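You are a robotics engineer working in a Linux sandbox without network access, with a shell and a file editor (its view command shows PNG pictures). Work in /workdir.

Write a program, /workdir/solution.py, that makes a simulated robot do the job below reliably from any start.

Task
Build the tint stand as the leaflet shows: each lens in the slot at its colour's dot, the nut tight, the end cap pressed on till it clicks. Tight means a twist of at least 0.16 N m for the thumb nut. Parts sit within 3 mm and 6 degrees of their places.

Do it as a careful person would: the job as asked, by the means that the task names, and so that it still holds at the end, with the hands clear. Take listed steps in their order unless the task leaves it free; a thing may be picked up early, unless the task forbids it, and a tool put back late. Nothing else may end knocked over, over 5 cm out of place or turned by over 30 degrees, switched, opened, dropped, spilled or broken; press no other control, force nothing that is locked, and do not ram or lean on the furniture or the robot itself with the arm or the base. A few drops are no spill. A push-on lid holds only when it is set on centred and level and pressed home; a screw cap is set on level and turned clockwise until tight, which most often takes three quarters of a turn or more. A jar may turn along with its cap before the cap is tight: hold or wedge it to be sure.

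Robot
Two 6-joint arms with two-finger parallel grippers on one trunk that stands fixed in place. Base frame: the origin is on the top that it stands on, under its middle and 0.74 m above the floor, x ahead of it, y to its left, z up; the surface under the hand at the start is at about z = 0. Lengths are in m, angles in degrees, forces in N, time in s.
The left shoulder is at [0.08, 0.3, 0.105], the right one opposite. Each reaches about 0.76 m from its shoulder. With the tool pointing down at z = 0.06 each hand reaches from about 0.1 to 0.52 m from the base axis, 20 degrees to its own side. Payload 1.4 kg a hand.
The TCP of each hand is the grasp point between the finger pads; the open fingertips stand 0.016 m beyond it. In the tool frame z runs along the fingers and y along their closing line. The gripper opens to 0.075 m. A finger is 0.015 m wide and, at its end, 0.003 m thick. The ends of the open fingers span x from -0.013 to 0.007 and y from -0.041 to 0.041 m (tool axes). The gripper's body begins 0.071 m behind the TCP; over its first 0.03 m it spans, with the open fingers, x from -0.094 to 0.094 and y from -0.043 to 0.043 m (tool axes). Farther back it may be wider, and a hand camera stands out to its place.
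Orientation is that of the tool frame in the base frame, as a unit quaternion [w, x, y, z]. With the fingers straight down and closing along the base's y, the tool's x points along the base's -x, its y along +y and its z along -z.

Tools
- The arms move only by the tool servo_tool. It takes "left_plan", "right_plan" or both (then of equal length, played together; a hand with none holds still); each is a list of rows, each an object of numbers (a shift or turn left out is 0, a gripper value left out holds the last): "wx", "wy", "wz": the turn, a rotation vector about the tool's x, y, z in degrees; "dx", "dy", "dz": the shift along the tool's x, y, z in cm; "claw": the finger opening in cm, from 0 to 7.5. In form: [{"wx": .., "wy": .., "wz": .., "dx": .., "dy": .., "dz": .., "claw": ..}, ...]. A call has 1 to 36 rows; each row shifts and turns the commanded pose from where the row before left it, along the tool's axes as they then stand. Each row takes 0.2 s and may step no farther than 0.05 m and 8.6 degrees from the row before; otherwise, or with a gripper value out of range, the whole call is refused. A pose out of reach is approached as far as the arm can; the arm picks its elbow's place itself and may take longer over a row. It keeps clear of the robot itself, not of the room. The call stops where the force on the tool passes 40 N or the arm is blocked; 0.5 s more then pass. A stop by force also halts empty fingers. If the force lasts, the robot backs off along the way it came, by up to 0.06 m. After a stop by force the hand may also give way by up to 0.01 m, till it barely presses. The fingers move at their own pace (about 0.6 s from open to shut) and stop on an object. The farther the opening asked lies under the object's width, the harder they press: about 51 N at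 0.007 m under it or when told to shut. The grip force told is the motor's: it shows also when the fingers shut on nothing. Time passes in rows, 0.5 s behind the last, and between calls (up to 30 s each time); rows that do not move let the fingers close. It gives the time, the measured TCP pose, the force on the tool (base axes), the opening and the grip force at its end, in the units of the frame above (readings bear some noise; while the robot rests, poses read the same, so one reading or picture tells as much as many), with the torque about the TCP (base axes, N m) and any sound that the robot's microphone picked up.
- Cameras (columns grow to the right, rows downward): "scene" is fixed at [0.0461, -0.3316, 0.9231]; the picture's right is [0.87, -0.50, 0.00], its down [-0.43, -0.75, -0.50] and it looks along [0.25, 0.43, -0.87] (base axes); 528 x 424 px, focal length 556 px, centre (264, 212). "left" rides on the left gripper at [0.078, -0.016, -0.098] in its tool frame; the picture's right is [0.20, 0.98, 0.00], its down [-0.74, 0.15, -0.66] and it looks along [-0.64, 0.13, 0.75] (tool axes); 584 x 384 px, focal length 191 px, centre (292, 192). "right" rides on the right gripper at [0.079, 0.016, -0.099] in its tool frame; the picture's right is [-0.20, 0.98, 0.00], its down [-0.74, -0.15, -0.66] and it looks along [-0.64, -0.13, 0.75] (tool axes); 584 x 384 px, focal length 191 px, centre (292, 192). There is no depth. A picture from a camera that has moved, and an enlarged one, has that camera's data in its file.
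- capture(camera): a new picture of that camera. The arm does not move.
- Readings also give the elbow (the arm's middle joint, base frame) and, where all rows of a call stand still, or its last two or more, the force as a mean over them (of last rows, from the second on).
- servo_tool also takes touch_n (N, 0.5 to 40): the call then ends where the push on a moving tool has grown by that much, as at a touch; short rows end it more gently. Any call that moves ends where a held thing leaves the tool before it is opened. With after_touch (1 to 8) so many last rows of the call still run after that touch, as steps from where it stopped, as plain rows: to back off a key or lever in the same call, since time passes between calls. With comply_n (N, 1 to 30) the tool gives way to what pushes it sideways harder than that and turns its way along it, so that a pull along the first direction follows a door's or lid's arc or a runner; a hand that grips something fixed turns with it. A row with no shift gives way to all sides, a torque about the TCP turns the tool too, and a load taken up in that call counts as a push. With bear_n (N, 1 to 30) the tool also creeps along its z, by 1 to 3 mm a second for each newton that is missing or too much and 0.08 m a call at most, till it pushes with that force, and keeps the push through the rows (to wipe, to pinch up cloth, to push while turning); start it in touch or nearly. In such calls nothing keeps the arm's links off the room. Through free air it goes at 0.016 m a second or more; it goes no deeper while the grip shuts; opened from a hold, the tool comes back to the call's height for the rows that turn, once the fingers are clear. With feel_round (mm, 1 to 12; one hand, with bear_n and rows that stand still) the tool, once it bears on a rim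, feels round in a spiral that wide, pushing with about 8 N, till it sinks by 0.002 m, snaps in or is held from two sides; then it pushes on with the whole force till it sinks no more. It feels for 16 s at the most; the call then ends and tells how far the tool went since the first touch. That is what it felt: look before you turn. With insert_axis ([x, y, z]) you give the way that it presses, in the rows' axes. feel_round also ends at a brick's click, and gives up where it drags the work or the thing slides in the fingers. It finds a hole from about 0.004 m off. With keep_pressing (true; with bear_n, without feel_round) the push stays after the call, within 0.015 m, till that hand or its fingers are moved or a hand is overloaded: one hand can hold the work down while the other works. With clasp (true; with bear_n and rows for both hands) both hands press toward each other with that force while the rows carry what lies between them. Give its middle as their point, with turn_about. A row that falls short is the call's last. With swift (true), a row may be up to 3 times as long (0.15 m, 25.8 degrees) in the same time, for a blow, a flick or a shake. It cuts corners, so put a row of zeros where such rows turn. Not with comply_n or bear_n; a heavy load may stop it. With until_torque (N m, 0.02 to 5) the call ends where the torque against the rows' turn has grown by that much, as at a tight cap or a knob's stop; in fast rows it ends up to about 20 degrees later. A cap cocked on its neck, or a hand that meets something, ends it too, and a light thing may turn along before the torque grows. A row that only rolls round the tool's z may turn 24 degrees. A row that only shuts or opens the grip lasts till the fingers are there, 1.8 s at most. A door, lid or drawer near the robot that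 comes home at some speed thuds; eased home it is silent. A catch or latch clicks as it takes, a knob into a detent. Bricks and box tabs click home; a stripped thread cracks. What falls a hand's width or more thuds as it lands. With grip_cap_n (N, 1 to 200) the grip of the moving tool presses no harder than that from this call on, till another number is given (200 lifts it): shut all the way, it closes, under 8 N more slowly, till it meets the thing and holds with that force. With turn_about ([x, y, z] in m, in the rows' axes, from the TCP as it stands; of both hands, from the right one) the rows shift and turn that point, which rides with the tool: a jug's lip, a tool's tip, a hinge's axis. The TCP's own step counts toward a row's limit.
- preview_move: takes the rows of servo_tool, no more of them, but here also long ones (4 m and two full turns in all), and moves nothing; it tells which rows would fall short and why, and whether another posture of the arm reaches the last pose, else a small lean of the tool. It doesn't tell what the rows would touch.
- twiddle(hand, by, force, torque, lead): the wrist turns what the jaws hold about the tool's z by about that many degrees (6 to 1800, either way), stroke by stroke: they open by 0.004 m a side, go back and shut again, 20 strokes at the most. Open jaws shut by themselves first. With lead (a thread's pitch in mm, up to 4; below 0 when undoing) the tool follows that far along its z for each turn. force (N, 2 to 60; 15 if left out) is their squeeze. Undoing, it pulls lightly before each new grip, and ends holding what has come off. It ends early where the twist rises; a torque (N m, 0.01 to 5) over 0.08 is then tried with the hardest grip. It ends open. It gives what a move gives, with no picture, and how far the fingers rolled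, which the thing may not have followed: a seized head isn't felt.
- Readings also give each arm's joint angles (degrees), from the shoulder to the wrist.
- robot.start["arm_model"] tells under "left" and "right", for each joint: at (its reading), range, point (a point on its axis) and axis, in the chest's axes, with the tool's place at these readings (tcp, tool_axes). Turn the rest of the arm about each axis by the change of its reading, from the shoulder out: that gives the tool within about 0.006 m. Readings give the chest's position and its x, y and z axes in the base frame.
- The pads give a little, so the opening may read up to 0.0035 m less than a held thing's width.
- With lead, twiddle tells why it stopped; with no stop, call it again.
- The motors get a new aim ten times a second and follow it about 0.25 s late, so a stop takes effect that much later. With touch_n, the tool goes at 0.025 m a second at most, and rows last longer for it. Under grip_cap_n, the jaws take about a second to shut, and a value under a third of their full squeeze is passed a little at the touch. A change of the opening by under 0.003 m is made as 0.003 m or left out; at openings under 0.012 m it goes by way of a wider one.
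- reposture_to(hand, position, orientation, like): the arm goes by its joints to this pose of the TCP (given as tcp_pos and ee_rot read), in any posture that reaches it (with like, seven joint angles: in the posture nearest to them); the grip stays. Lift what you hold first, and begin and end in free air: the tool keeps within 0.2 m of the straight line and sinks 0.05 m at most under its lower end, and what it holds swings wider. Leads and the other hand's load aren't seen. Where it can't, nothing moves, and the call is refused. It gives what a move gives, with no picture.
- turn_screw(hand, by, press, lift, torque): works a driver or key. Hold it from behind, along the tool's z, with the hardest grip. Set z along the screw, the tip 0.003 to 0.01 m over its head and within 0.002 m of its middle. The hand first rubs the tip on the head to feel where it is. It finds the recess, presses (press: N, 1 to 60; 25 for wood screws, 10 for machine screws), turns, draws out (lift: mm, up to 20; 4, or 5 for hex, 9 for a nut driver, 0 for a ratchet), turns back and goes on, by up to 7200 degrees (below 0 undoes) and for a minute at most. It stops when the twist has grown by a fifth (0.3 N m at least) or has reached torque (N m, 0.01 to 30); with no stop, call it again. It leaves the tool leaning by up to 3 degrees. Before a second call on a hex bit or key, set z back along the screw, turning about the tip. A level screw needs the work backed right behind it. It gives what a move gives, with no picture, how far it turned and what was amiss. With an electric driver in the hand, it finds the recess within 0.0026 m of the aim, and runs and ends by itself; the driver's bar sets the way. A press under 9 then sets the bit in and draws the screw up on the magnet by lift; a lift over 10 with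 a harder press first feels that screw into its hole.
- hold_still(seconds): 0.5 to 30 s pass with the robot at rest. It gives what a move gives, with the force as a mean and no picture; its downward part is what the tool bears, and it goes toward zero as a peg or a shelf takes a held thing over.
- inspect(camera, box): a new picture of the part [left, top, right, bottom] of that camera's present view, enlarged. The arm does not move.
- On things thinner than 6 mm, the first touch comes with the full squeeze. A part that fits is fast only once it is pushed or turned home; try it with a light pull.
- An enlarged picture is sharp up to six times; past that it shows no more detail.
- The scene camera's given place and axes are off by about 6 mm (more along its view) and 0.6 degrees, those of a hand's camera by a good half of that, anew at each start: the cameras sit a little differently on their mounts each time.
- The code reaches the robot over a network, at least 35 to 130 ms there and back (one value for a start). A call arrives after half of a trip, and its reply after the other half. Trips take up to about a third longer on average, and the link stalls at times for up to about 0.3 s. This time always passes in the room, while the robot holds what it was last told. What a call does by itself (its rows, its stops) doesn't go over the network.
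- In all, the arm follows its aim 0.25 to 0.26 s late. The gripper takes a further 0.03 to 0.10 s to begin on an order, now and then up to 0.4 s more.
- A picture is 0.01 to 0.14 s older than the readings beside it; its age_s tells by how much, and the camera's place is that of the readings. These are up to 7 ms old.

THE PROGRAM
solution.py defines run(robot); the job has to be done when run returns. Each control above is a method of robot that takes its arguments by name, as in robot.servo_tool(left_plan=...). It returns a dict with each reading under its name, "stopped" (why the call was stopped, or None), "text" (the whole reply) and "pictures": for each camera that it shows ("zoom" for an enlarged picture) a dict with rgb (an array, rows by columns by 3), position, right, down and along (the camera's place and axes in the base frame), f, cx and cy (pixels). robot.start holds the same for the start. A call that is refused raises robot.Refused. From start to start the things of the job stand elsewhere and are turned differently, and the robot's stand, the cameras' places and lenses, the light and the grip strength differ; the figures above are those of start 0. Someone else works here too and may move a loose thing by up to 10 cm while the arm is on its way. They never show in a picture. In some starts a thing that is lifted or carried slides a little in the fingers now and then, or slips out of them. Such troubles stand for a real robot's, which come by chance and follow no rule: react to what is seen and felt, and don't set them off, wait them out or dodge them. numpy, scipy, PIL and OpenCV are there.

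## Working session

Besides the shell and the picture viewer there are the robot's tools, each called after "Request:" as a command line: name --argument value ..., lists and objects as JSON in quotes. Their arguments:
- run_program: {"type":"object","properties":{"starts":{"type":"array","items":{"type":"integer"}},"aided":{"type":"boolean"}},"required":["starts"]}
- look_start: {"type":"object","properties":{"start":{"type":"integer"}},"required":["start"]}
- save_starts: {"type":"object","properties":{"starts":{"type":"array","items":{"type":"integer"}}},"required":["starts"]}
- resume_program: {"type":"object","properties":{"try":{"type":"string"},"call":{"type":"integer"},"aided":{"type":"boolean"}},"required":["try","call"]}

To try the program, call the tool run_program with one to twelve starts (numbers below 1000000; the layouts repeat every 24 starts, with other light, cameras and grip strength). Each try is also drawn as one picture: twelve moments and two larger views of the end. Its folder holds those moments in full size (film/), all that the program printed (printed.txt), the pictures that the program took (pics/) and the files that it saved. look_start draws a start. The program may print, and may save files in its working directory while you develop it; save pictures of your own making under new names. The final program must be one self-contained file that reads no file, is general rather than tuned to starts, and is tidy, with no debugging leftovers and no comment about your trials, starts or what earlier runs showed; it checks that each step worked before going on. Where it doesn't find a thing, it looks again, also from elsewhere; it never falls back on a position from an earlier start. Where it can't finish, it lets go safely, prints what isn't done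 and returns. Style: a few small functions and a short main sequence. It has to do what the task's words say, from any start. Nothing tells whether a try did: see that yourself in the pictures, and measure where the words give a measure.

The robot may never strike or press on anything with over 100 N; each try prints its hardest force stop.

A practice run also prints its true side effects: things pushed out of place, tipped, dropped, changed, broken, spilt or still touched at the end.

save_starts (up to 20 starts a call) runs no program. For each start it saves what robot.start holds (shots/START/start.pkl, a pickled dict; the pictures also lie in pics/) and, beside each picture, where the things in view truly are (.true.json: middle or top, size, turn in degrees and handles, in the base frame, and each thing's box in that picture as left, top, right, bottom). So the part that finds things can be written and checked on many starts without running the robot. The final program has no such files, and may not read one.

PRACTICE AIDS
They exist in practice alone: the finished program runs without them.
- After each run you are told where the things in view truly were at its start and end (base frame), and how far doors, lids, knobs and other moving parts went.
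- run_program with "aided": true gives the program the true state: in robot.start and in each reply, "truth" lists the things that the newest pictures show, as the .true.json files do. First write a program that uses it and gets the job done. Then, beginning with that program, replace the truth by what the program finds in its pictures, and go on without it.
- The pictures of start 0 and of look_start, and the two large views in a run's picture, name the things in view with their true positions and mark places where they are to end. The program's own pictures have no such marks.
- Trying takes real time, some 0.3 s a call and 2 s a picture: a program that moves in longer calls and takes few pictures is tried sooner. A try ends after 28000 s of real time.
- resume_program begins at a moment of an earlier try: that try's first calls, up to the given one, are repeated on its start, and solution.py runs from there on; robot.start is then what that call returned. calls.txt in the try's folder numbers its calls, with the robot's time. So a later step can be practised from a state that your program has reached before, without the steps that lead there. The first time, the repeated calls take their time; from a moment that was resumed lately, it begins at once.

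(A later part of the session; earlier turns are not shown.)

```bash
cd /workdir && cat src/e_find.py src/f_plan.py src/g_handle.py
```

```text
# ---------------------------------------------------------------- finding things

TINTS = {"red": (-0.3, -1.6, -1.5), "orange": (-0.1, -0.9, -1.6), "yellow": (0, -0.2, -1.3), "green": (-1.3, -0.6, -1.4),
         "teal": (-1.5, -0.5, -0.5), "blue": (-1.5, -1.1, -0.1), "purple": (-0.7, -1.4, -0.2), "pink": (-0.15, -0.7, -0.3),
         "brown": (-0.7, -1.3, -1.7), "grey": (-1, -1, -0.9)}
SMALL_TONES = {"collar": (-0.34, -0.61, -0.84), "spacer": (-0.75, -0.75, -0.76), "drum": (0.27, 0.15, -0.05),
               "nut": (0.14, -0.09, -0.95), "cap": (-1.25, -1.27, -1.28)}
WORK_AREA = np.array([[0.04, -0.66], [0.72, 0.74]])


def grid(low, high, step):
    return np.mgrid[low[0]:high[0]:step, low[1]:high[1]:step].reshape(2, -1).T


def on_table(picture, pixel, height, yaw=0.0):
    """The pose, by the state, of a thing on the table whose point at this height shows at a pixel."""
    def place(x):
        camera = picture.arm.camera(x)
        ray, eye = rotate(camera, picture.rays(pixel[None]))[..., 0, :], origin(camera)
        spot = eye + ray * (height - eye[..., 2:]) / ray[..., 2:]
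        return shift(spot[..., 0], spot[..., 1]) @ turn("z", yaw)
    return place


def open_table(scene, picture):
    """Points of the work area that the picture shows free of known things, and their pixels."""
    points = level(grid(*WORK_AREA, 0.005), PLATE)
    camera = picture.arm.camera()
    points = points[norm(points - origin(camera), axis=1) < 1.6 * camera[2, 3]]
    points = points[scene.in_sight(picture, points + [0, 0, -2 * MM], scene.belief.mean)]
    return points, picture.pixels(apply(inv(camera), points))


def outline_guesses(picture, kind, points, pixels):
    """The likeliest few places of a large thing, by its outline."""
    shape, variants, blur = SHAPES[kind], HERE[None], 2.2
    if kind == "leaflet":
        edges, points = np.vstack(shape.marks)[::2], grid((0.42, -0.4), (0.72, 0.5), 0.012)
        variants, blur = turn("z", np.arange(-36, 37, 4)), 4
    elif kind == "stand":
        edges = np.r_[shape.solids[0].rims[1][::2], trace([(0, 0, 0.04), (0, 0, STUD_TOP)], False)[::6]]
    else:
        light = sample(picture.tones, pixels).mean(1)
        edges, points = shape.solids[0].rims[1][::2], points[light > np.median(light) + 0.1]
        if kind == "rack":
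            variants = turn("z", np.arange(0, 180, 10))
        elif not picture.arm.calibrated():
            variants = np.array([np.diag([size, size, 1, 1]) for size in np.arange(0.85, 1.2, 0.05)])
    poses = (shift(points[:, 0], points[:, 1])[:, None] @ variants).reshape(-1, 4, 4)
    score = picture.support(moved(inv(picture.arm.camera()) @ poses, edges), blur).mean(1) if len(poses) else np.zeros(1)
    for _ in range(2):
        if score.max() > 0.3:
            best = poses[score.argmax()]
            yield origin(best), bearing(best)
            score[norm(origin(poses) - origin(best), axis=1) < 0.06] = 0


def dot_tints(picture, tier):
    """The colours of a tier's dots against its plate."""
    dots = tier.pose() @ spokes(tier.kind) @ shift(SLOT_RADIUS[tier.kind] + DOT_BEYOND, 0, PLATE)
    patch = level(circle(0.002)[::8], 0)
    plate = np.median(picture.tone(apply(dots @ shift(-0.004, 0.014), patch)), axis=0)
    return picture.tone(apply(dots, patch)) - plate


def orient_tier(scene, picture, tier):
    """Tells a tier's like-looking turns apart by its dots' colours and the flat of its hole."""
    turns, seen = spokes(tier.kind), unit(dot_tints(picture, tier))
    wanted = unit(np.array([TINTS[colour] for colour in DOTS[tier.kind]]))
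    colours = np.array([np.mean((np.roll(seen, -k, 0) * wanted).sum(1)) for k in range(len(turns))])
    hole = picture.support(moved(inv(picture.arm.camera()) @ tier.pose() @ turns, tier.shape.marks[0]), 1).mean(1)
    best = (10 * colours + hole).argmax()
    note("orient", tier, colours.round(2), hole.round(2))
    scene.belief.put(tier, None, lambda x: tier.pose(x) @ turns[best], np.zeros(6))
    return colours[best] > 0.85


def lens_tints(picture, rack, lenses):
    """The colours of lenses against their rack."""
    plate = picture.tone(apply(rack.pose(), level(grid((-0.07, -0.008), (0.07, 0.009), 0.008), PLATE)))
    patch = apply(CENTRE @ turn("x", 90), level(grid((-0.012, 0), (0.013, 0.016), 0.004), 0))
    return np.array([picture.tone(apply(lens.pose(), patch)) - plate for lens in lenses])


def sample_tints(scene, picture, rack):
    """Adds what a picture shows of the colours of a rack's lenses to their earlier samples."""
    lenses = scene.children(rack)
    for lens, tint in zip(lenses, lens_tints(picture, rack, lenses)):
        if scene.in_sight(picture, apply(lens.pose(), [[0, 0, 0.051]]), scene.belief.mean, lens).all():
            lens.tint = lens.tint + tint


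def orient_rack(scene, picture, rack):
    """Checks a rack by the colours of its lenses; once those are named they also tell its ends apart."""
    lenses, scores = scene.children(rack), []
    if not lenses or not lenses[0].colour:
        return not lenses or np.mean(norm(lens_tints(picture, rack, lenses), axis=1) > 0.45) > 0.6
    for _ in range(3):
        scores.append(np.sum(lens_tints(picture, rack, lenses) * unit(np.array([TINTS[lens.colour] for lens in lenses]))))
        if len(scores) < 2 or scores[-1] < scores[-2]:
            scene.belief.put(rack, None, lambda x: rack.pose(x) @ turn("z", 180), np.zeros(6))
        else:
            return True
    return True


def name_lenses(scene):
    colours = DOTS["large tier"] + DOTS["small tier"]
    likeness = unit(np.array([lens.tint for lens in scene.all("lens")])) @ unit(np.array([TINTS[c] for c in colours])).T
    for lens, k in zip(scene.all("lens"), linear_sum_assignment(-likeness)[1]):
        lens.colour = colours[k]


def find_large(scene, picture, thing, table):
    """Looks for a tier, a rack, the stand or the leaflet, and checks each guess in an enlarged picture."""
    belief = scene.belief
    check = orient_tier if thing.kind in DOTS else orient_rack if thing.kind == "rack" else lambda *_: True
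    turned = {"large tier": 14, "small tier": 28, "stand": 0}.get(thing.kind, 4)
    sigma = spread(12, 6, 2, turned) if thing.kind == "leaflet" else spread(4, 0.2, 0.1, turned)
    for spot, yaw in outline_guesses(picture, thing.kind, *table):
        before = belief.saved()
        pixel = picture.pixels(apply(inv(picture.arm.camera()), spot[None] + [0, 0, PLATE]))[0]
        belief.put(thing, None, on_table(picture, pixel, PLATE, yaw), sigma)
        close = picture if thing.kind == "leaflet" else scene.zoom(picture.arm, apply(thing.pose(), thing.shape.corners), 0.02)
        if close and scene.observe(close, thing, 0.7 if thing.kind in DOTS else 0.58, 30) and check(scene, close, thing):
            if thing.kind == "rack":
                sample_tints(scene, close, thing)
            return True
        belief.mean, belief.cov = before
        thing.place = None
    return False


def blobs(picture, pixels):
    """The middles of the compact spots, among the pixels given, that stand out from the table."""
    free = np.zeros(picture.rgb.shape[:2], np.uint8)
    free[tuple(pixels.round().astype(int).T[::-1])] = 1
    free = cv2.morphologyEx(free, cv2.MORPH_CLOSE, np.ones((7, 7)))
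    ground = np.log(cv2.medianBlur(picture.rgb, 41).astype(np.float32) + 12)
    hue, contrast = ground - ground.mean(2, keepdims=True), picture.tones - ground
    grey = norm(hue - np.median(sample(hue, pixels), axis=0), axis=2) < 0.06
    odd = (contrast.mean(2) < -0.35) | (contrast[..., 0] - contrast[..., 2] > 0.18)
    odd = cv2.morphologyEx(odd.astype(np.uint8), cv2.MORPH_OPEN, np.ones((3, 3)))
    count, labels, _, middles = cv2.connectedComponentsWithStats(odd * free * grey)
    for k in range(1, count):
        spot = (labels == k).astype(np.uint8)
        rim = cv2.dilate(spot, np.ones((7, 7))) > spot
        if 15 < spot.sum() < 900 and odd[rim].mean() < 0.15 and free[rim].mean() > 0.7:
            yield middles[k]


def tone_mismatch(picture, part):
    """How far the colour of a small part's top is from what it should be against the table."""
    pose, shape = part.pose(), part.shape
    top = picture.tone(apply(pose, level(circle(0.78 * shape.radius), shape.height - MM)))
    miss = top - picture.tone(apply(pose, level(circle(shape.radius + 0.02), 0))) - SMALL_TONES[part.kind]
    return norm(miss - 0.6 * miss.mean())


def find_small(scene, picture, pixel):
    """Enlarges a blob and takes it for the small part that fits it best, if one of that kind is missing."""
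    belief, parts = scene.belief, scene.all(*SMALL_TONES)
    spot = origin(on_table(picture, pixel, 0.012)(belief.mean))
    missing = [part for part in parts if not part.known()]
    if not missing or any(norm(origin(p.pose()) - spot) < p.shape.radius + 0.012 for p in parts if p.known()):
        return
    close, before, trials = scene.zoom(picture.arm, spot[None] + [0, 0, 0.012], 0.045), belief.saved(), {}
    for kind in SMALL_TONES:
        trial = Thing(belief, kind)
        scene.things.append(trial)
        belief.put(trial, None, on_table(picture, pixel, 0.6 * trial.shape.height), spread(3, 0.2, 0.1, 0))
        quality, belief.mean, _ = scene.fit(close, trial)
        trials[kind] = (quality or 0) - 0.5 * tone_mismatch(close, scene.things.pop())
        belief.mean, belief.cov = before
    kind = max(trials, key=trials.get)
    note("small", spot.round(3), {k: round(float(v), 2) for k, v in trials.items() if v > trials[kind] - 0.25})
    for part in [part for part in missing if part.kind == kind and trials[kind] > 0.55][:1]:
        belief.put(part, None, on_table(picture, pixel, 0.6 * part.shape.height), spread(3, 0.2, 0.1, 0))
        scene.observe(close, part)


def scan(scene, arm):
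    """Refines the large things in view and looks for all that are missing."""
    picture = arm.picture()
    for thing in scene.all("large tier", "small tier", "rack", "stand"):
        if thing.known() and thing.parent is None and (thing.kind in DOTS or arm.calibrated()):
            points = apply(thing.pose(), thing.shape.corners)
            if len(scene.visible_edges(picture, thing, scene.belief.mean)) > 50 and norm(points.mean(0) - origin(arm.camera())) < 0.62:
                close = scene.zoom(arm, points, 0.025 if arm.calibrated() else 0.07)
                if scene.observe(close, thing, 0.7 if thing.kind in DOTS else 0.55) and thing.kind == "rack":
                    sample_tints(scene, close, thing)
    table = open_table(scene, picture)
    for thing in scene.all(*DOTS) + scene.all("leaflet") + scene.all("rack") + [scene.stand]:
        if not thing.known() and len(table[0]) and (thing.kind in DOTS or arm.calibrated()):
            table = open_table(scene, picture) if find_large(scene, picture, thing, table) else table
    for pixel in blobs(picture, table[1]) if len(table[0]) and arm.calibrated() else []:
        find_small(scene, picture, pixel)


def calibrate_mount(scene, arm):
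    """Finds where the camera sits on its hand from the open fingertips."""
    fingers = Thing(scene.belief, "fingers")
    fingers.shape = fingers_shape(arm.width)
    scene.belief.put(fingers, arm, HERE, spread(0.2, 0.2, 0.2, 0.2))
    return scene.observe(arm.picture([146, 120, 438, 312]), fingers)


# ---------------------------------------------------------------- keeping clear

HIGH = np.array([0, -12, 86, 84, 0, 0])
AZIMUTHS = np.arange(-180, 180, 7.5)
LEANS = [28, 14, 42, 0, -14, -26, -34]
ROOMY = 0.03


def posture(arm, pan, tip, roll):
    """A high posture, mirrored for the right arm."""
    return HIGH + arm.side * np.array([pan, 0, 0, 0, tip, roll], float)


def grasps(shape, azimuths, lean=LEANS[0]):
    """Poses of the tool in a thing's frame; it leans so that the wrist stays within its range high up."""
    return shift(z=shape.grip) @ turn("z", azimuths) @ turn("y", -lean) @ FLIP @ inv(TIP) @ shape.depth


def solids_of(things):
    """Solids with their poses and the extra room they need."""
    return [(*pair, 0) for thing in things for pair in thing.solids()]


def obstacles(scene, arm, spared=()):
    other = scene.other(arm)
    things = [thing for thing in scene.found() if thing.root() is not arm and thing not in spared]
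    return solids_of(things) + [(*pair, 0) for pair in scene.fixtures()] + [(*pair, 0.035) for pair in other.solids(other.q, other.width)]


def clearance(arm, q, width, room):
    """The least gap between the arm with its load and the solids of the room, for each row of readings."""
    own, gaps = arm.solids(q, width)[1:], np.full(len(q), ROOMY)
    if arm.held:
        own += [(solid, arm.frames(q)[-1] @ inv(arm.pose()) @ pose) for solid, pose in arm.held.solids()]
    middles = np.vstack([apply(pose, solid.middle) for solid, pose, _ in room])
    radii = np.array([solid.radius + extra for solid, _, extra in room])
    for mine, poses in own:
        apart = norm(apply(poses, mine.middle) - middles, axis=2) - radii - mine.radius
        for k in np.flatnonzero((apart < gaps[:, None]).any(0)):
            (theirs, pose, extra), near = room[k], apart[:, k] < gaps
            gaps[near] = np.minimum(gaps[near], theirs.gap(mine, inv(pose) @ poses[near]) - extra)
    return gaps


def rate(scene, arm, exact, passing, width, spared=(), grazed=()):
    """How well the arm can take each choice of tool poses; minus infinity where it cannot.

    Poses that it only passes may lean a little. It may graze the table and some things. After troubles, chance has a say."""
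    q = arm.exact_reading(np.stack(exact + passing, 1))
    leeway = arm.leeway(q)
    leeway[:, len(exact):, 3] += 12
    slack, scores = leeway.min((1, 2)), np.full(len(q), -np.inf)
    ok = slack > 3
    gaps, grazes = [clearance(arm, q[ok].reshape(-1, 6), width, room).reshape(-1, q.shape[1]).min(1) / MM
                    for room in (obstacles(scene, arm, [*spared, *grazed]), solids_of(grazed) + [(TABLE, HERE, 0)])]
    comfort = 0.5 * np.log(np.minimum(slack[ok], 15)) - abs(q[ok, :, 5]).max(1) / 200 + np.minimum(grazes - 2, 0) / 3
    scores[ok] = np.where((gaps > 3) & (grazes > -6), np.log(np.maximum(gaps, 3) * MM) + comfort, -np.inf)
    return scores + scene.random.normal(0, 0.3 * scene.troubles, len(q))


def best_of(scores, what):
    """The index of the best score."""
    scores = np.array(scores)
    if scores.max() == -np.inf:
        raise Trouble(f"no pose to {what}")
    return np.unravel_index(scores.argmax(), scores.shape)


def detours(scene, arm, goal):
    """Lists of postures to pass through, the plainest first, each with the share of the usual room it has to keep."""
    def lifted(q, share):
        return q + share * (HIGH - q) * [0, 1, 1, 1, 0, 0]

    def way_out(q, scale):
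        up, back, share = scene.random.uniform(0, [0.05, 0.06, 1.2])
        out = arm.reading(shift(z=up) @ arm.frames(q)[-1] @ shift(z=-back))
        return list(np.clip([out, lifted(out, share) + scene.random.normal(0, scale, 6)], LOWEST + 4, HIGHEST - 4))
    for a, b in (0, 0), (0.4, 0), (0, 0.4), (0.4, 0.4), (1, 0), (0, 1), (1, 1):
        yield [lifted(q, share) for q, share in ((arm.aim, a), (goal, b)) if share], 1
    for need in np.linspace(0, 1, 160):
        yield way_out(arm.aim, 20 * need) + way_out(goal, 20 * need)[::-1], min(1.3 - need, 1)


def travel(scene, arm, goal):
    """Takes the arm to these joint readings by a way that has room all along."""
    room = obstacles(scene, arm) + [(TABLE, HERE, 0)]
    ends = clearance(arm, np.array([arm.aim, goal]), arm.width, room)
    for vias, care in detours(scene, arm, goal):
        stops = [arm.aim, *vias, goal]
        path = np.vstack([arm.aim] + [glide(arm.side, a, b) for a, b in zip(stops, stops[1:])])
        checked = np.r_[(path[:-1] + path[1:]) / 2, path]
        tips = origin(forward(arm.side, checked)[-1])
        growing = ends - 0.3 * abs(ends) + 0.15 * care * norm(tips[:, None] - tips[[len(path) - 1, -1]], axis=2)
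        if (clearance(arm, checked, arm.width, room) >= np.minimum(growing.min(1), 0.02 * care)).all():
            arm.play(path[1:])
            return arm.rebase()
    raise Trouble(f"no free way for the {arm.name} arm")


def park(scene, arm):
    """Out of the other arm's way, with the camera on the middle of the table."""
    travel(scene, arm, posture(arm, -5, -20, -55))


# ---------------------------------------------------------------- looking round, picking up, setting down

LOOKOUTS = [(45, -35, 105), (-5, -35, 105), (-5, 35, -105), (20, -15, 80), (-25, -30, 85), (15, 20, -85)]
LIFT, STATION = shift(z=0.028), np.array([0.24, 0])


def wake(scene):
    """Lifts the hands off the table and finds how their cameras sit."""
    for arm in scene.arms:
        x, y, _ = origin(arm.pose())
        lifted = shift(x, y, 0.28) @ turn("z", arm.q[0]) @ turn("y", -30) @ turn("z", arm.q[5]) @ FLIP
        arm.play(glide(arm.side, arm.q, arm.reading(lifted)))
        park(scene, arm)
        for width in 0.075, 0.035:
            arm.grip(width)
            calibrate_mount(scene, arm)


def missing(scene):
    return [thing for thing in scene.things if (not thing.tint.any() if thing.kind == "lens" else not thing.known())]


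def survey(scene, thorough=False):
    """Looks from high up, and again from elsewhere, until everything is found."""
    for count, lookouts in enumerate([LOOKOUTS[:3], LOOKOUTS[3:], LOOKOUTS]):
        for arm in scene.arms:
            for lookout in lookouts:
                if missing(scene) or thorough and count == 0:
                    arm.grip(0.013)
                    travel(scene, arm, posture(arm, *lookout + scene.random.normal(0, 3 * count, 3)))
                    scan(scene, arm)
            park(scene, arm)
    if missing(scene):
        raise Trouble("cannot find the " + ", ".join(map(str, missing(scene))))


def look(scene, arm, *things, around=None):
    """Takes one enlarged picture and fits these things to it: True, False or None (hidden) for each."""
    around = np.vstack([apply(thing.pose(), thing.shape.corners) for thing in things]) if around is None else around
    picture = scene.zoom(arm, around)
    return [picture and scene.track(picture, thing) for thing in things]


def look_twice(scene, *things, around=None):
    """Looks with both cameras; tells for each thing whether one of them found it in place."""
    return [any(results) for results in zip(*[look(scene, arm, *things, around=around) for arm in scene.arms])]


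def confirm(scene, arm, thing):
    """Refines where a thing is; a loose one that has gone from there counts as lost."""
    root = thing if thing.root() in scene.arms else thing.root()
    if look(scene, arm, root) == [False]:
        if root.parent is None and root.shape is not SHAPES["keyed stand"]:
            root.lose()
        raise Trouble(f"the {root} is not where it was")
    if thing is not root:
        look(scene, arm, thing)


def opening(thing):
    return min(thing.shape.width + (0.014 if thing.kind == "lens" else 0.026), 0.075)


def rate_tools(scene, arm, thing, exact, spared=(), grazed=()):
    """How well the arm can take some poses and grip or release a thing at the last, with the ways there and up."""
    last, back = exact[-1], thing.shape.back
    return rate(scene, arm, exact, [last @ (back + HERE) / 2, last @ back, LIFT @ last], opening(thing), [thing, *spared], grazed)


def pick(scene, arm, thing, grasp, sway=HERE):
    """Grips a thing with the tool at this pose in its frame, and lifts it a little or has the other hand let go of it."""
    giver = thing.parent
    arm.grip(opening(thing))
    travel(scene, arm, arm.reading(thing.seat() @ sway @ grasp @ thing.shape.back))
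    for back in 0.02, 0:
        before = origin(thing.pose())
        confirm(scene, arm, thing)
        if norm(origin(thing.pose()) - before) > 0.02:
            raise Trouble(f"the {thing} has moved")
        arm.reach(thing.seat() @ sway @ grasp @ shift(z=-back), within=0.002)
    arm.grip(0)
    if abs(arm.width - thing.shape.width + MM) > 0.0024:
        let_go(arm, thing)
        raise Trouble(f"missed the {thing}")
    scene.belief.put(thing, arm, inv(grasp), IN_HAND * (thing.shape.width > 0.01 or [1, 0.25, 1, 0.4, 1, 0.4]))
    arm.held, arm.held_width = thing, arm.width
    if giver in scene.arms:
        let_go(giver, thing, giver.width + 0.012)
        park(scene, giver)
    else:
        arm.reach(LIFT @ arm.pose(), 0.01, 0.005)
    check_hold(scene, arm)


def check_hold(scene, arm):
    """Measures how the held thing sits in the fingers."""
    if arm.empty() or look(scene, arm, arm.held) == [False]:
        raise Trouble(f"the {arm.held} does not sit right in the hand")


def let_go(arm, thing, width=None):
    arm.held = None
    arm.grip(width or opening(thing))
    arm.step(after=thing.shape.back)
    arm.rebase()


def plan(scene, thing, places, yaws, leans, spared=()):
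    """The arm, the grasp and the yaw that suit both where a round thing is and the places it has to pass."""
    poses, scores = [grasps(thing.shape, AZIMUTHS, lean) for lean in leans], []
    steps = np.round((AZIMUTHS[:, None] + yaws + 180) / 7.5).astype(int) % len(AZIMUTHS)
    for arm, k in product(scene.arms, range(len(leans))):
        placing = rate_tools(scene, arm, thing, [place @ poses[k] for place in places], spared)
        scores.append(rate_tools(scene, arm, thing, [thing.pose() @ poses[k]])[:, None] + placing[steps] - 0.2 * k)
        if thing.shape is SHAPES["keyed stand"]:
            scores[-1][abs(np.sin(AZIMUTHS * DEG)) > 0.4] = -np.inf
        if thing.kind in DOTS:
            scores[-1] -= (yaws / 70) ** 2
    a, k, g, y = best_of(np.reshape(scores, (2, len(leans), *steps.shape)), f"move the {thing}")
    return scene.arms[a], poses[k][g], turn("z", yaws[y])


def touch_down(arm, place, step=3 * MM):
    """Lowers the held thing from over a place until it rests on something."""
    for depth in np.arange(0, 0.016, step):
        if arm.push(arm.tool_for(shift(z=-depth) @ place), stride=0.003)[2] < -1.2 * MM:
            return


def carry_to(scene, thing, place, yaws=AZIMUTHS):
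    """Moves a thing to a place on the table, where it may be turned by any of these yaws."""
    arm, grasp, turned = plan(scene, thing, [shift(z=0.01) @ place, place], yaws, LEANS[:1] if thing is scene.stand else LEANS)
    pick(scene, arm, thing, grasp)
    set_down(scene, arm, place @ turned)
    park(scene, arm)


def set_down(scene, arm, place):
    """Stands the held thing on the table at this pose."""
    def standing(x):
        pose = thing.pose(x)
        return shift(pose[..., 0, 3], pose[..., 1, 3]) @ turn("z", bearing(pose))
    thing = arm.held
    travel(scene, arm, arm.reading(arm.tool_for(shift(z=0.03) @ place)))
    check_hold(scene, arm)
    arm.reach(arm.tool_for(shift(z=0.008) @ place), 0.01, 0.0015)
    touch_down(arm, place)
    scene.belief.put(thing, None, standing, spread(3, 0.2, 0.1, 3))
    let_go(arm, thing)
    confirm(scene, arm, thing)


def put_aside(scene, arm):
    """Stands the held part on the table wherever the hand can."""
    part = arm.held
    scene.belief.loosen(part.slot, IN_HAND)
    look_twice(scene, part)
    places = (shift(*STATION) if part is scene.stand else vacant_place(scene, part)) @ turn("z", AZIMUTHS)
    set_down(scene, arm, places[best_of(rate_tools(scene, arm, part, [arm.tool_for(places)]), f"put the {part} down")])


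def free_gap(scene, spots, needs):
    """For each spot, the least room left to the things listed with the distance they need from it."""
    gaps = [np.ones(len(spots))]
    for solids, need in needs:
        for solid, pose in solids:
            gaps.append(solid.heights(apply(inv(pose), level(spots, 0.006))).max(1) - need)
    return np.min(gaps, 0)


def vacant_place(scene, part):
    """A free place near a part and well away from the station, turned toward its arm as the stand is."""
    spots, size, (x, y, _) = grid((0.16, -0.52), (0.46, 0.53), 0.02), part.shape.radius, origin(part.pose())
    others = [pair for thing in scene.found() if thing is not part for pair in thing.solids()[:1]] + scene.fixtures()
    room = np.minimum(free_gap(scene, spots, [(others, size)]), norm(spots - STATION, axis=1) - 0.11 - size)
    base = origin(arm_base(np.sign(y)))[:2]
    awkward = np.maximum(abs(norm(spots - base, axis=1) - 0.29) - 0.05, 0)
    score = np.minimum(room, 0.06) + 3 * np.minimum(room - 0.015, 0) - 0.05 * norm(spots - [x, y], axis=1) - 0.5 * awkward
    spot = spots[(score + scene.random.normal(0, 0.004 * scene.troubles, len(spots))).argmax()]
    return shift(*spot) @ turn("z", bearing(scene.stand.pose()) + np.angle((spot - base) @ [1, 1j] / ((STATION - base) @ [1, 1j]), True))
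```

```bash
cd /workdir && cat src/h_build.py src/i_fallen.py
```

```text
# ---------------------------------------------------------------- parts that go on the spindle

STUD = np.array([[0, 0, SHOULDER - 0.015], [0, 0, STUD_TOP]])
LOWEST_TIP = 0.124
THREAD_START, PITCH, CAP_SEAT = 0.178, 1.25 * MM, 0.189
FIRM_TWIST, LEAST_TWIST = 0.34, 0.28  # as read, which is with up to 0.12 N m of the wrist's friction


def facing(scene, arm):
    """The azimuth, in the stand's frame, at which an arm points straight at the stand."""
    x, y, _ = -origin(inv(scene.stand.pose()) @ arm_base(arm.side))
    return np.arctan2(y, x) / DEG


def flat_votes(picture, stand, yaws):
    """How well the upright edges of the shaft show for each direction of its flat."""
    shape, nudges, votes = SHAPES["keyed stand"], shift(np.linspace(-1.2, 1.2, 13) * MM), []
    for pose in inv(picture.arm.camera()) @ stand.pose() @ turn("z", yaws):
        eye = origin(inv(pose))[None]
        edges = shape.edges(eye)
        edges = edges[(edges[:, 2] > 0.14) & (abs(edges[:, 5]) > 0.9)]
        edges = edges[~shape.solids[1].hides(edges[:, :3], eye, -0.15 * MM)]
        votes.append((picture.support(moved(nudges @ pose, edges), 1.2) - 0.4).sum(1).max())
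    return np.array(votes)


def find_flat(scene):
    """Looks at the shaft from six sides to tell which way its flat faces."""
    stand, yaws, votes = scene.stand, np.arange(0, 360, 4), 0
    for arm in scene.arms:
        arm.grip(0.075)
        for aside in -35, 0, 35:
            travel(scene, arm, arm.reading(stand.pose() @ grasps(stand.shape, facing(scene, arm) + aside) @ shift(z=-0.075)))
            confirm(scene, arm, stand)
            votes = votes + flat_votes(scene.zoom(arm, apply(stand.pose(), STUD), 0.005), stand, yaws)
        park(scene, arm)
    note("flat lead", votes.max() - votes[abs((yaws - yaws[votes.argmax()] + 180) % 360 - 180) > 15].max())
    scene.belief.put(stand, None, lambda x: stand.pose(x) @ turn("z", yaws[votes.argmax()]), spread(0.5, 0, 0, 2))
    stand.shape = SHAPES["keyed stand"]


def clear_station(scene):
    """A spot for the stand that both arms reach well; parts that are in the way are moved off."""
    spots, parts = grid((0.225, -0.03), (0.251, 0.031), 0.005), scene.all(*DOTS, *SMALL_TONES)
    gaps = [free_gap(scene, spots, [(part.solids()[:1], 0.078 if part.kind in ("collar", "large tier") else 0.115)]) for part in parts]
    gaps = [np.minimum(gap, free_gap(scene, STATION[None] / 2, [(part.solids()[:1], 0.03)])) for part, gap in zip(parts, gaps)]
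    fixed = free_gap(scene, spots, [(thing.solids()[:1], 0.13) for thing in scene.all("rack", "leaflet")])
    best = ((np.array(gaps) < 0).sum(0) - 100 * np.minimum(fixed, 0) + 40 * norm(spots - STATION, axis=1)).argmin()
    note("station", spots[best], fixed[best], [str(p) for p, gap in zip(parts, gaps) if gap[best] < 0])
    for part, gap in zip(parts, gaps):
        if gap[best] < 0:
            carry_to(scene, part, vacant_place(scene, part))
    return spots[best]


def set_up_stand(scene, stand):
    """Puts the stand between the arms, squarely turned, so that they reach every slot."""
    station = clear_station(scene)
    for _ in range(4):
        keyed = stand.shape is SHAPES["keyed stand"]
        if keyed or norm(origin(stand.pose())[:2] - station) > 0.03:
            carry_to(scene, stand, shift(*station), np.arange(-180, 180, 90) if keyed else AZIMUTHS)
        find_flat(scene)
        note("stand at", origin(stand.pose()), bearing(stand.pose()))
        if norm(origin(stand.pose())[:2] - station) < 0.008 and abs((bearing(stand.pose()) + 45) % 90 - 45) < 5:
            return
    raise Trouble("the stand does not stay squarely")


def spindle(scene):
    """The stand and the parts threaded on it."""
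    return [scene.stand, *scene.children(scene.stand)]


def stack(scene):
    return [thing for thing in scene.found() if thing.root() is scene.stand]


def height_of(scene, part):
    return origin(inv(scene.stand.pose()) @ part.pose())[2]


def seat_of(scene, part):
    """The height at which a part rests on those threaded before it."""
    return PLATE + sum(round(other.shape.height, 3) for other in scene.children(scene.stand) if other is not part)


def bring_over_stud(scene, part, lowest):
    """Fetches a part to above the stud; gives the arm and the part's turn in the stand's frame."""
    places = [scene.stand.pose() @ shift(z=z) for z in (STUD_TOP + 0.012, lowest)]
    yaws = np.zeros(1) if part.kind in DOTS else AZIMUTHS
    for relays_left in 2, 1, 0:
        try:
            arm, grasp, turned = plan(scene, part, places, yaws, LEANS[:1], spindle(scene))
            break
        except Trouble:
            if not relays_left:
                raise
            carry_to(scene, part, vacant_place(scene, part))
    pick(scene, arm, part, grasp)
    travel(scene, arm, arm.reading(arm.tool_for(places[0] @ turned)))
    return arm, turned


def line_up(scene, arm, base, place, marks):
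    """Brings the held part to a place in the frame of a base, looking with both cameras at it and at marks of the base."""
    part = arm.held
    scene.belief.loosen(part.slot, IN_HAND / 2)
    for _ in range(4):
        around = np.r_[apply(base.pose(), marks), apply(part.pose(), part.shape.corners)]
        seen = [look(scene, eye, base, part, around=around) for eye in (arm, scene.other(arm))]
        if not all(any(results) for results in zip(*seen)):
            check_hold(scene, arm)
            confirm(scene, scene.other(arm), base)
        off = norm(origin(base.pose() @ place) - origin(part.pose()))
        note("line up", (untwist(inv(base.pose() @ place) @ part.pose()) * np.repeat([1000, 1 / DEG], 3)).round(1))
        arm.reach(arm.tool_for(base.pose() @ place), 0.008, 0.8 * MM)
        if off < 0.004:
            return


def goes_down(scene, arm, place, depth):
    """Lowers the held part from a place in the stand's frame; goes back up if that is blocked."""
    start = scene.stand.pose() @ place
    short = arm.push(arm.tool_for(start), arm.tool_for(shift(z=-depth) @ start), stride=0.004)
    note("down", origin(place), short * 1000, arm.reply[arm.name + "_wrist_force"])
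    if short[2] < -1.6 * MM:
        arm.push(arm.tool_for(start))
    return short[2] >= -1.6 * MM


def leave_on_spindle(scene, arm, place, doubt):
    """Lets go of the held part and checks that it has come to this place in the stand's frame."""
    part = arm.held
    scene.belief.put(part, scene.stand, place, doubt)
    scene.belief.loosen(scene.stand.slot, NUDGED / 2)
    let_go(arm, part)
    seen = look_twice(scene, part)
    park(scene, arm)
    if not any(seen + look_twice(scene, part)):
        raise Trouble(f"the {part} is not seen on its seat")


def thread(scene, part):
    """Slides a part onto the spindle, as far as the hand can go with it, and lets it run down to its seat."""
    stand, seat = scene.stand, seat_of(scene, part)
    lens_tops = [height_of(scene, lens) + lens.shape.height + 0.009 for lens in scene.all("lens") if lens.root() is stand]
    lowest = max(max([LOWEST_TIP, *lens_tops]) - part.shape.grip, seat + 0.002)
    arm, turned = bring_over_stud(scene, part, lowest)
    aside = 1.3 * MM if part.kind in DOTS else 0
    for attempt in range(7):
        place = shift(*[aside, 0] + scene.random.normal(0, 0.3 * MM * attempt, 2), STUD_TOP + 0.005) @ turned
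        line_up(scene, arm, stand, place, STUD)
        if goes_down(scene, arm, place, 0.014):
            break
    else:
        raise Trouble(f"the {part} does not go over the stud")
    arm.reach(arm.tool_for(stand.pose() @ shift(aside, 0, SHOULDER + 0.005) @ turned), 0.006, 0.002)
    for attempt in range(14):
        dither = twist(scene.random.normal(0, min(attempt, 4) * spread(0.25, 0, 0, 1.2)))
        if goes_down(scene, arm, shift(z=SHOULDER + 0.004) @ dither @ turned, 0.012):
            break
    else:
        raise Trouble(f"the {part} does not go over the shaft")
    short = arm.push(arm.tool_for(stand.pose() @ shift(z=lowest) @ turned), stride=0.006)
    note("slid", short * 1000, arm.reply[arm.name + "_wrist_force"])
    leave_on_spindle(scene, arm, shift(z=seat) @ turned, spread(0.3, 0.3, 0.3, 3))


# ---------------------------------------------------------------- nut and cap

def press_onto_stud(scene, part, height, force):
    """Feels a close-fitting part onto the stud, down to about this height."""
    arm, turned = bring_over_stud(scene, part, height)
    stand, hover = scene.stand, shift(z=STUD_TOP + 0.004) @ turned
    for _ in range(5):
        line_up(scene, arm, stand, hover, STUD)
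        arm.push(arm.tool_for(stand.pose() @ shift(z=-0.003) @ hover), stride=0.004)
        heard = arm.feel_down(force, 4)
        scene.belief.loosen(arm.wobble, 2 * WOBBLE)
        look_twice(scene, stand, part, around=apply(stand.pose(), STUD))
        off = origin(inv(stand.pose()) @ part.pose()) - [0, 0, height]
        note("FELT", off * 1000, heard, arm.reply["stopped"])
        if norm(off[:2]) < 0.005 and off[2] < 0.004:
            return arm, heard
        arm.push(arm.tool_for(shift(z=STUD_TOP + 0.004 - height - off[2]) @ part.pose()))
    raise Trouble(f"the {part} does not go onto the stud")


def grip_nut(scene, arm, nut, step):
    """Swings the open fingers back round the nut and grips it; gives the rows of a clockwise stroke."""
    azimuths = facing(scene, arm) + np.arange(54, -55, -step)
    sinking = height_of(scene, nut) + PITCH * (azimuths - azimuths[0]) / 360
    tools = scene.stand.pose() @ shift(z=sinking) @ grasps(nut.shape, azimuths)
    behind = -bearing(arm.pose() @ inv(tools[0]))
    back = azimuths[0] - behind * (1 - eased(abs(behind) / 7)[:, 0])
    arm.play(arm.reading(scene.stand.pose() @ shift(z=sinking[0]) @ grasps(nut.shape, back)))
    arm.rebase()
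    arm.grip(0)
    if abs(arm.width - nut.shape.width + MM) > 0.003:
        raise Trouble("missed the nut")
    return arm.reading(tools[1:])


def stroke(scene, arm, nut, carefully):
    """Turns the nut by one stroke; tells whether it resisted or, when done carefully, whether it is tight."""
    rows, start, twists = grip_nut(scene, arm, nut, 3 if carefully else 6), arm.pose(), [0]
    if carefully:
        for row in rows:
            arm.play(row[None])
            twists.append(arm.reply[arm.name + "_ft_torque"][2])
            if min(twists[-2:]) > FIRM_TWIST:
                break
        firm = np.minimum(twists[1:], twists[:-1]).max() > LEAST_TWIST
    else:
        firm = arm.play(rows, rest=1, until_torque=0.15)
    turned = -bearing(arm.pose() @ inv(start))
    note("stroke", firm, turned, arm.width, arm.reply[arm.name + "_ft_torque"], arm.reply[arm.name + "_wrist_force"], twists)
    arm.grip(0.04)
    scene.belief.put(nut, scene.stand, shift(z=height_of(scene, nut) - PITCH * turned / 360), spread(0.2, 0.7, 0.5, 0))
    scene.belief.loosen(scene.stand.slot, spread(0.4, 0, 0, 0.5))
    return firm


def screw_on(scene, nut):
    """Starts the nut on its thread and turns it down until it is tight on the drum."""
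    if nut.parent is not scene.stand:
        arm, _ = press_onto_stud(scene, nut, THREAD_START, 6)
        leave_on_spindle(scene, arm, shift(z=THREAD_START), spread(0.3, 2, 1, 0))
    arm = scene.nearest_arm(origin(nut.pose()))
    tool = scene.stand.pose() @ shift(z=height_of(scene, nut)) @ grasps(nut.shape, facing(scene, arm))
    arm.grip(0.04)
    travel(scene, arm, arm.reading(tool @ nut.shape.back))
    look_twice(scene, scene.stand, nut, around=apply(scene.stand.pose(), STUD))
    arm.reach(scene.stand.pose() @ shift(z=height_of(scene, nut)) @ grasps(nut.shape, facing(scene, arm)))
    for count in range(45):
        tight = stroke(scene, arm, nut, False) and stroke(scene, arm, nut, True)
        if tight or count % 3 == 0:
            look(scene, arm, nut)
            note("H", height_of(scene, nut))
        if tight:
            break
    let_go(arm, nut, 0.04)
    park(scene, arm)
    if not tight or height_of(scene, nut) > seat_of(scene, nut) + 0.0025:
        raise Trouble("the nut does not come down tight")


def press_on(scene, cap):
    """Presses the cap onto the stud until it clicks."""
    arm, heard = press_onto_stud(scene, cap, CAP_SEAT, 28)
    for _ in range(3):
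        before = origin(arm.pose())
        heard = arm.feel_down(30, 1) or heard
        note("again", heard, (origin(arm.pose()) - before) * 1000, arm.reply["text"][-250:])
        if heard:
            break
    leave_on_spindle(scene, arm, shift(z=CAP_SEAT), spread(0.3, 1.5, 1, 0))
    note("cap at", height_of(scene, cap))
    if not heard:
        raise Trouble("the cap did not click")


# ---------------------------------------------------------------- a lens that has fallen

WHITE = 0.37
OUTLINE = moved(turn("x", 90), trace(level(np.r_[np.roll(circle(0.021), -40, 0)[:41], oblong(-0.009, 0.009, -LENS_MIDDLE, -0.019)[[3, 0, 1, 2]]], 0)))


def likeness(picture, lens, table):
    """How much each pixel's colour is like that of a lens, from 0 to 1, given the table's colour."""
    tints, wanted = picture.tones - table - WHITE, np.array(TINTS[lens.colour])
    light, hue = tints.mean(2, keepdims=True), wanted - wanted.mean()
    strength = np.clip((tints - light) @ hue / (hue @ hue), 0.6, 1.8)[..., None]
    hue_miss = norm(tints - light - strength * hue, axis=2) / (0.12 + 0.2 * norm(hue))
    return np.exp(-hue_miss ** 2 - ((light[..., 0] - wanted.mean()) / (0.3 + 0.7 * norm(hue))) ** 2).astype(np.float32)


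def surfaces(scene):
    """Points over the table, the racks and the tiers, as high as a lying and as a standing lens."""
    points = level(grid(*WORK_AREA, 0.005), 0.005)
    for thing in scene.all("rack") + scene.all(*DOTS):
        over = thing.shape.solids[0].heights(level(apply(inv(thing.pose()), points)[:, :2], 0.005)).max(1) < 0
        points[over, 2] = origin(thing.pose())[2] + PLATE + 0.005
    return np.r_[points, points + [0, 0, 0.022]]


def colour_votes(scene, picture, lens, points):
    """How much of the lens's colour a picture shows at each point, where no known thing accounts for it."""
    arm = picture.arm
    arm.table = np.median(sample(picture.tones, open_table(scene, picture)[1]), axis=0)
    like = likeness(picture, lens, arm.table)
    patches = (cv2.GaussianBlur(like, (0, 0), 1.2) - 1.8 * cv2.GaussianBlur(like, (0, 0), 18))[..., None]
    votes = sample(patches, picture.pixels(apply(inv(arm.camera()), points)))[:, 0]
    votes[votes < 0.2] = 0
    votes[votes > 0] *= scene.in_sight(picture, points[votes > 0], scene.belief.mean)
    return votes


def colour_spots(scene, lens):
    """The few spots, likeliest first, where pictures from high up show the colour of a lens."""
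    points, votes = surfaces(scene), 0
    for arm in scene.arms:
        arm.grip(0.013)
        for lookout in LOOKOUTS[:3] + LOOKOUTS[4:]:
            travel(scene, arm, posture(arm, *lookout + scene.random.normal(0, 2 * scene.troubles, 3)))
            votes = votes + colour_votes(scene, arm.picture(), lens, points)
        park(scene, arm)
    best = np.argsort(-votes)[:1500]
    points, votes = points[best], votes[best]
    distances = norm(points[:, None] - points, axis=2)
    density = np.exp(-(distances / 0.02) ** 2) @ votes * np.exp(-norm(points - lens.lost_at, axis=1) / 0.25)
    for _ in range(3):
        note("spot", points[density.argmax()], density.max())
        yield points[density.argmax()]
        density[distances[density.argmax()] < 0.06] = 0


def outline_contrast(view, centres, reach):
    """How well the outline of a lens at these poses of its centre parts its colour from the rest of a view."""
    picture, camera, like = view
    pixels, normals = picture.project(moved(inv(camera) @ centres, OUTLINE))
    reach = reach * picture.f / norm(origin(centres[0]) - origin(camera))
    like = cv2.GaussianBlur(like, (0, 0), reach / 2)[..., None]
    return abs(((sample(like, pixels + reach * normals) - sample(like, pixels - reach * normals))[..., 0] * picture.inside(pixels)).mean(1))


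def search_lens(scene, views, spot):
    """The pose of a lens near a spot that suits some views best."""
    best = shift(*spot + [0, 0, 0.008])[None]
    others = np.array([origin(thing.pose() @ CENTRE) for thing in scene.all("lens") if thing.known()])
    for scale in np.geomspace(1, 0.03, 14):
        draws = np.repeat(best, 4000 // len(best), 0) @ twist(scene.random.normal(0, scale * spread(14, 14, 60, 60), (4000, 6)))
        draws[::3] = draws[::3] @ turn("y", scene.random.uniform(0, 360, len(draws[::3])))
        draws = np.r_[best, draws]
        score = sum(outline_contrast(view, draws, (2 + 6 * scale) * MM) for view in views)
        score -= norm(origin(draws)[:, None] - others, axis=2).min(1) < 0.012
        best = draws[np.argsort(100 * np.maximum(-apply(draws, OUTLINE[:, :3])[..., 2].min(1), 0) * (1 - scale) - score)[:40]]
    note("searched", score.max() / len(views), origin(best[0]))
    return best[0] @ inv(CENTRE)


def examine(scene, lens, spot):
    """Looks closely at a spot from several sides; tells whether the lens lies there."""
    arm, views = scene.nearest_arm(spot), []
    arm.grip(0.075)
    x, y, _ = spot - origin(arm_base(arm.side))
    for aside in -70, 70, 0:
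        azimuths = np.arctan2(y, x) / DEG + aside + np.arange(-45, 46, 15)
        tools = np.vstack([shift(*spot) @ grasps(SHAPES["lens"], azimuths, lean) @ shift(z=-0.05) for lean in (0, 15, 30, 45)])
        scores = rate(scene, arm, [tools], [], 0.075) - np.tile(abs(azimuths - azimuths[3]), 4) / 60
        if scores.max() > -np.inf:
            travel(scene, arm, arm.reading(tools[scores.argmax()]))
            picture = scene.zoom(arm, spot[None], 0.06)
            views.append((picture, arm.camera(), likeness(picture, lens, arm.table)))
    if views:
        scene.belief.put(lens, None, search_lens(scene, views, spot), spread(1.5, 1.5, 3, 3))
        if not scene.observe(picture, lens, 0.55):
            lens.place = None
    park(scene, arm)
    return lens.known()


def find_lens(scene, lens):
    if not any(examine(scene, lens, spot) for spot in colour_spots(scene, lens)):
        raise Trouble(f"cannot find the {lens}")


# ---------------------------------------------------------------- gripping what lies awkwardly

MEETING = np.array([0.33, 0, 0.26])


def odd_grasps(part):
    """Shapes with grasps from all sides: across the rim or the faces of a lens, or across another part."""
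    if part.kind != "lens":
        return [(part.shape, np.vstack([grasps(part.shape, AZIMUTHS[::2], lean) for lean in (-115, -90, 65, 90, 115, 152)]) @ shift(z=0.003))]
    rim, faces = SHAPES["lens by its rim"], SHAPES["lens"]
    across = [turn("x", side) @ grasps(rim, 90, lean) for side in (90, -90) for lean in (-20, 0, 20, 35)]
    edgewise = inv(CENTRE) @ shift(z=0.003) @ grasps(faces, np.array([0, 180]), 14)
    return [(shape, (CENTRE @ turn("y", angles)[:, None] @ poses).reshape(-1, 4, 4))
            for shape, angles, poses in ((rim, np.r_[-45:46:15, 135:226:15], across), (faces, AZIMUTHS[::2], edgewise))]


def pick_anyhow(scene, part):
    """Picks a part by whichever grasp is free."""
    grazed, choices = [thing for thing in scene.all("rack", "lens", "leaflet", *DOTS) if thing.known() and thing is not part], []
    for arm, (part.shape, poses) in product(scene.arms, odd_grasps(part)):
        scores = rate_tools(scene, arm, part, [part.pose() @ poses], grazed=grazed)
        choices.append((scores.max(), arm, part.shape, poses[scores.argmax()]))
    _, arm, part.shape, grasp = choices[best_of([choice[0] for choice in choices], f"pick up the {part}")[0]]
    note("anyhow", [round(c[0], 1) for c in choices], untwist(grasp))
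    pick(scene, arm, part, grasp)


def meeting_postures(scene, giver, taker, part, poses):
    """For each grasp of the taker: the readings of both arms where they meet with most ease, and how much that is."""
    places = twist(np.c_[scene.random.normal(MEETING, 0.03, (6000, 3)), Rotation.random(6000, scene.random).as_rotvec()])
    giving = giver.exact_reading(giver.tool_for(places))
    fit = np.flatnonzero(giver.leeway(giving).min(1) > 15)
    fit = fit[clearance(giver, giving[fit], giver.width, obstacles(scene, giver) + [(TABLE, HERE, 0)]) > 0.025]
    taking = taker.exact_reading(places[fit, None, None] @ poses[:, None] @ [HERE, part.shape.back])
    ease = np.minimum(taker.leeway(taking).min((2, 3)), giver.leeway(giving[fit]).min(1)[:, None])
    best = ease.argmax(0)
    return zip(giving[fit[best]], taking[best, np.arange(len(poses))], ease.max(0))


def hand_over(scene, part, wanted, merits):
    """Passes a held part to the other hand: by one of the wanted grasps, or else by one that may lead there."""
    giver, taker, choices = part.parent, scene.other(part.parent), []
    still = solids_of(thing for thing in scene.found() if thing is not part) + [(TABLE, HERE, 0)]
    offers = [(SHAPES[part.kind], wanted, merits + 20)] + [(*offer, np.full(len(offer[1]), -2 * k)) for k, offer in enumerate(odd_grasps(part))]
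    for part.shape, poses, worths in offers:
        for grasp, worth, (giving, taking, ease) in zip(poses, worths, meeting_postures(scene, giver, taker, part, poses)):
            if worth > -np.inf and ease > 6:
                gap = clearance(taker, taking, opening(part), still + [(*pair, 0) for pair in giver.solids(giving, giver.width)]).min()
                choices.append((worth + np.log(gap * min(ease, 20)) if gap > 1.5 * MM else -np.inf, part.shape, grasp, giving, gap, ease))
        if any(choice[0] > 0 for choice in choices):
            break
    _, part.shape, grasp, giving, gap, ease = choices[best_of([choice[0] for choice in choices] + [-np.inf], f"pass on the {part}")[0]]
    note("handing", giver.name, part.shape.width, untwist(grasp), giving, gap, ease)
    travel(scene, giver, giving)
    check_hold(scene, giver)
    pick(scene, taker, part, grasp)


def grasp_of(part):
    return inv(part.pose()) @ part.parent.pose()


def stand_up(scene, part):
    """Sets a toppled part on its foot again, by way of the other hand."""
    if part.parent is None:
        pick_anyhow(scene, part)
    for _ in range(3):
        if grasp_of(part)[2, 2] > -0.7:
            hand_over(scene, part, grasps(part.shape, AZIMUTHS), np.zeros(len(AZIMUTHS)))
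    put_aside(scene, part.parent)
```

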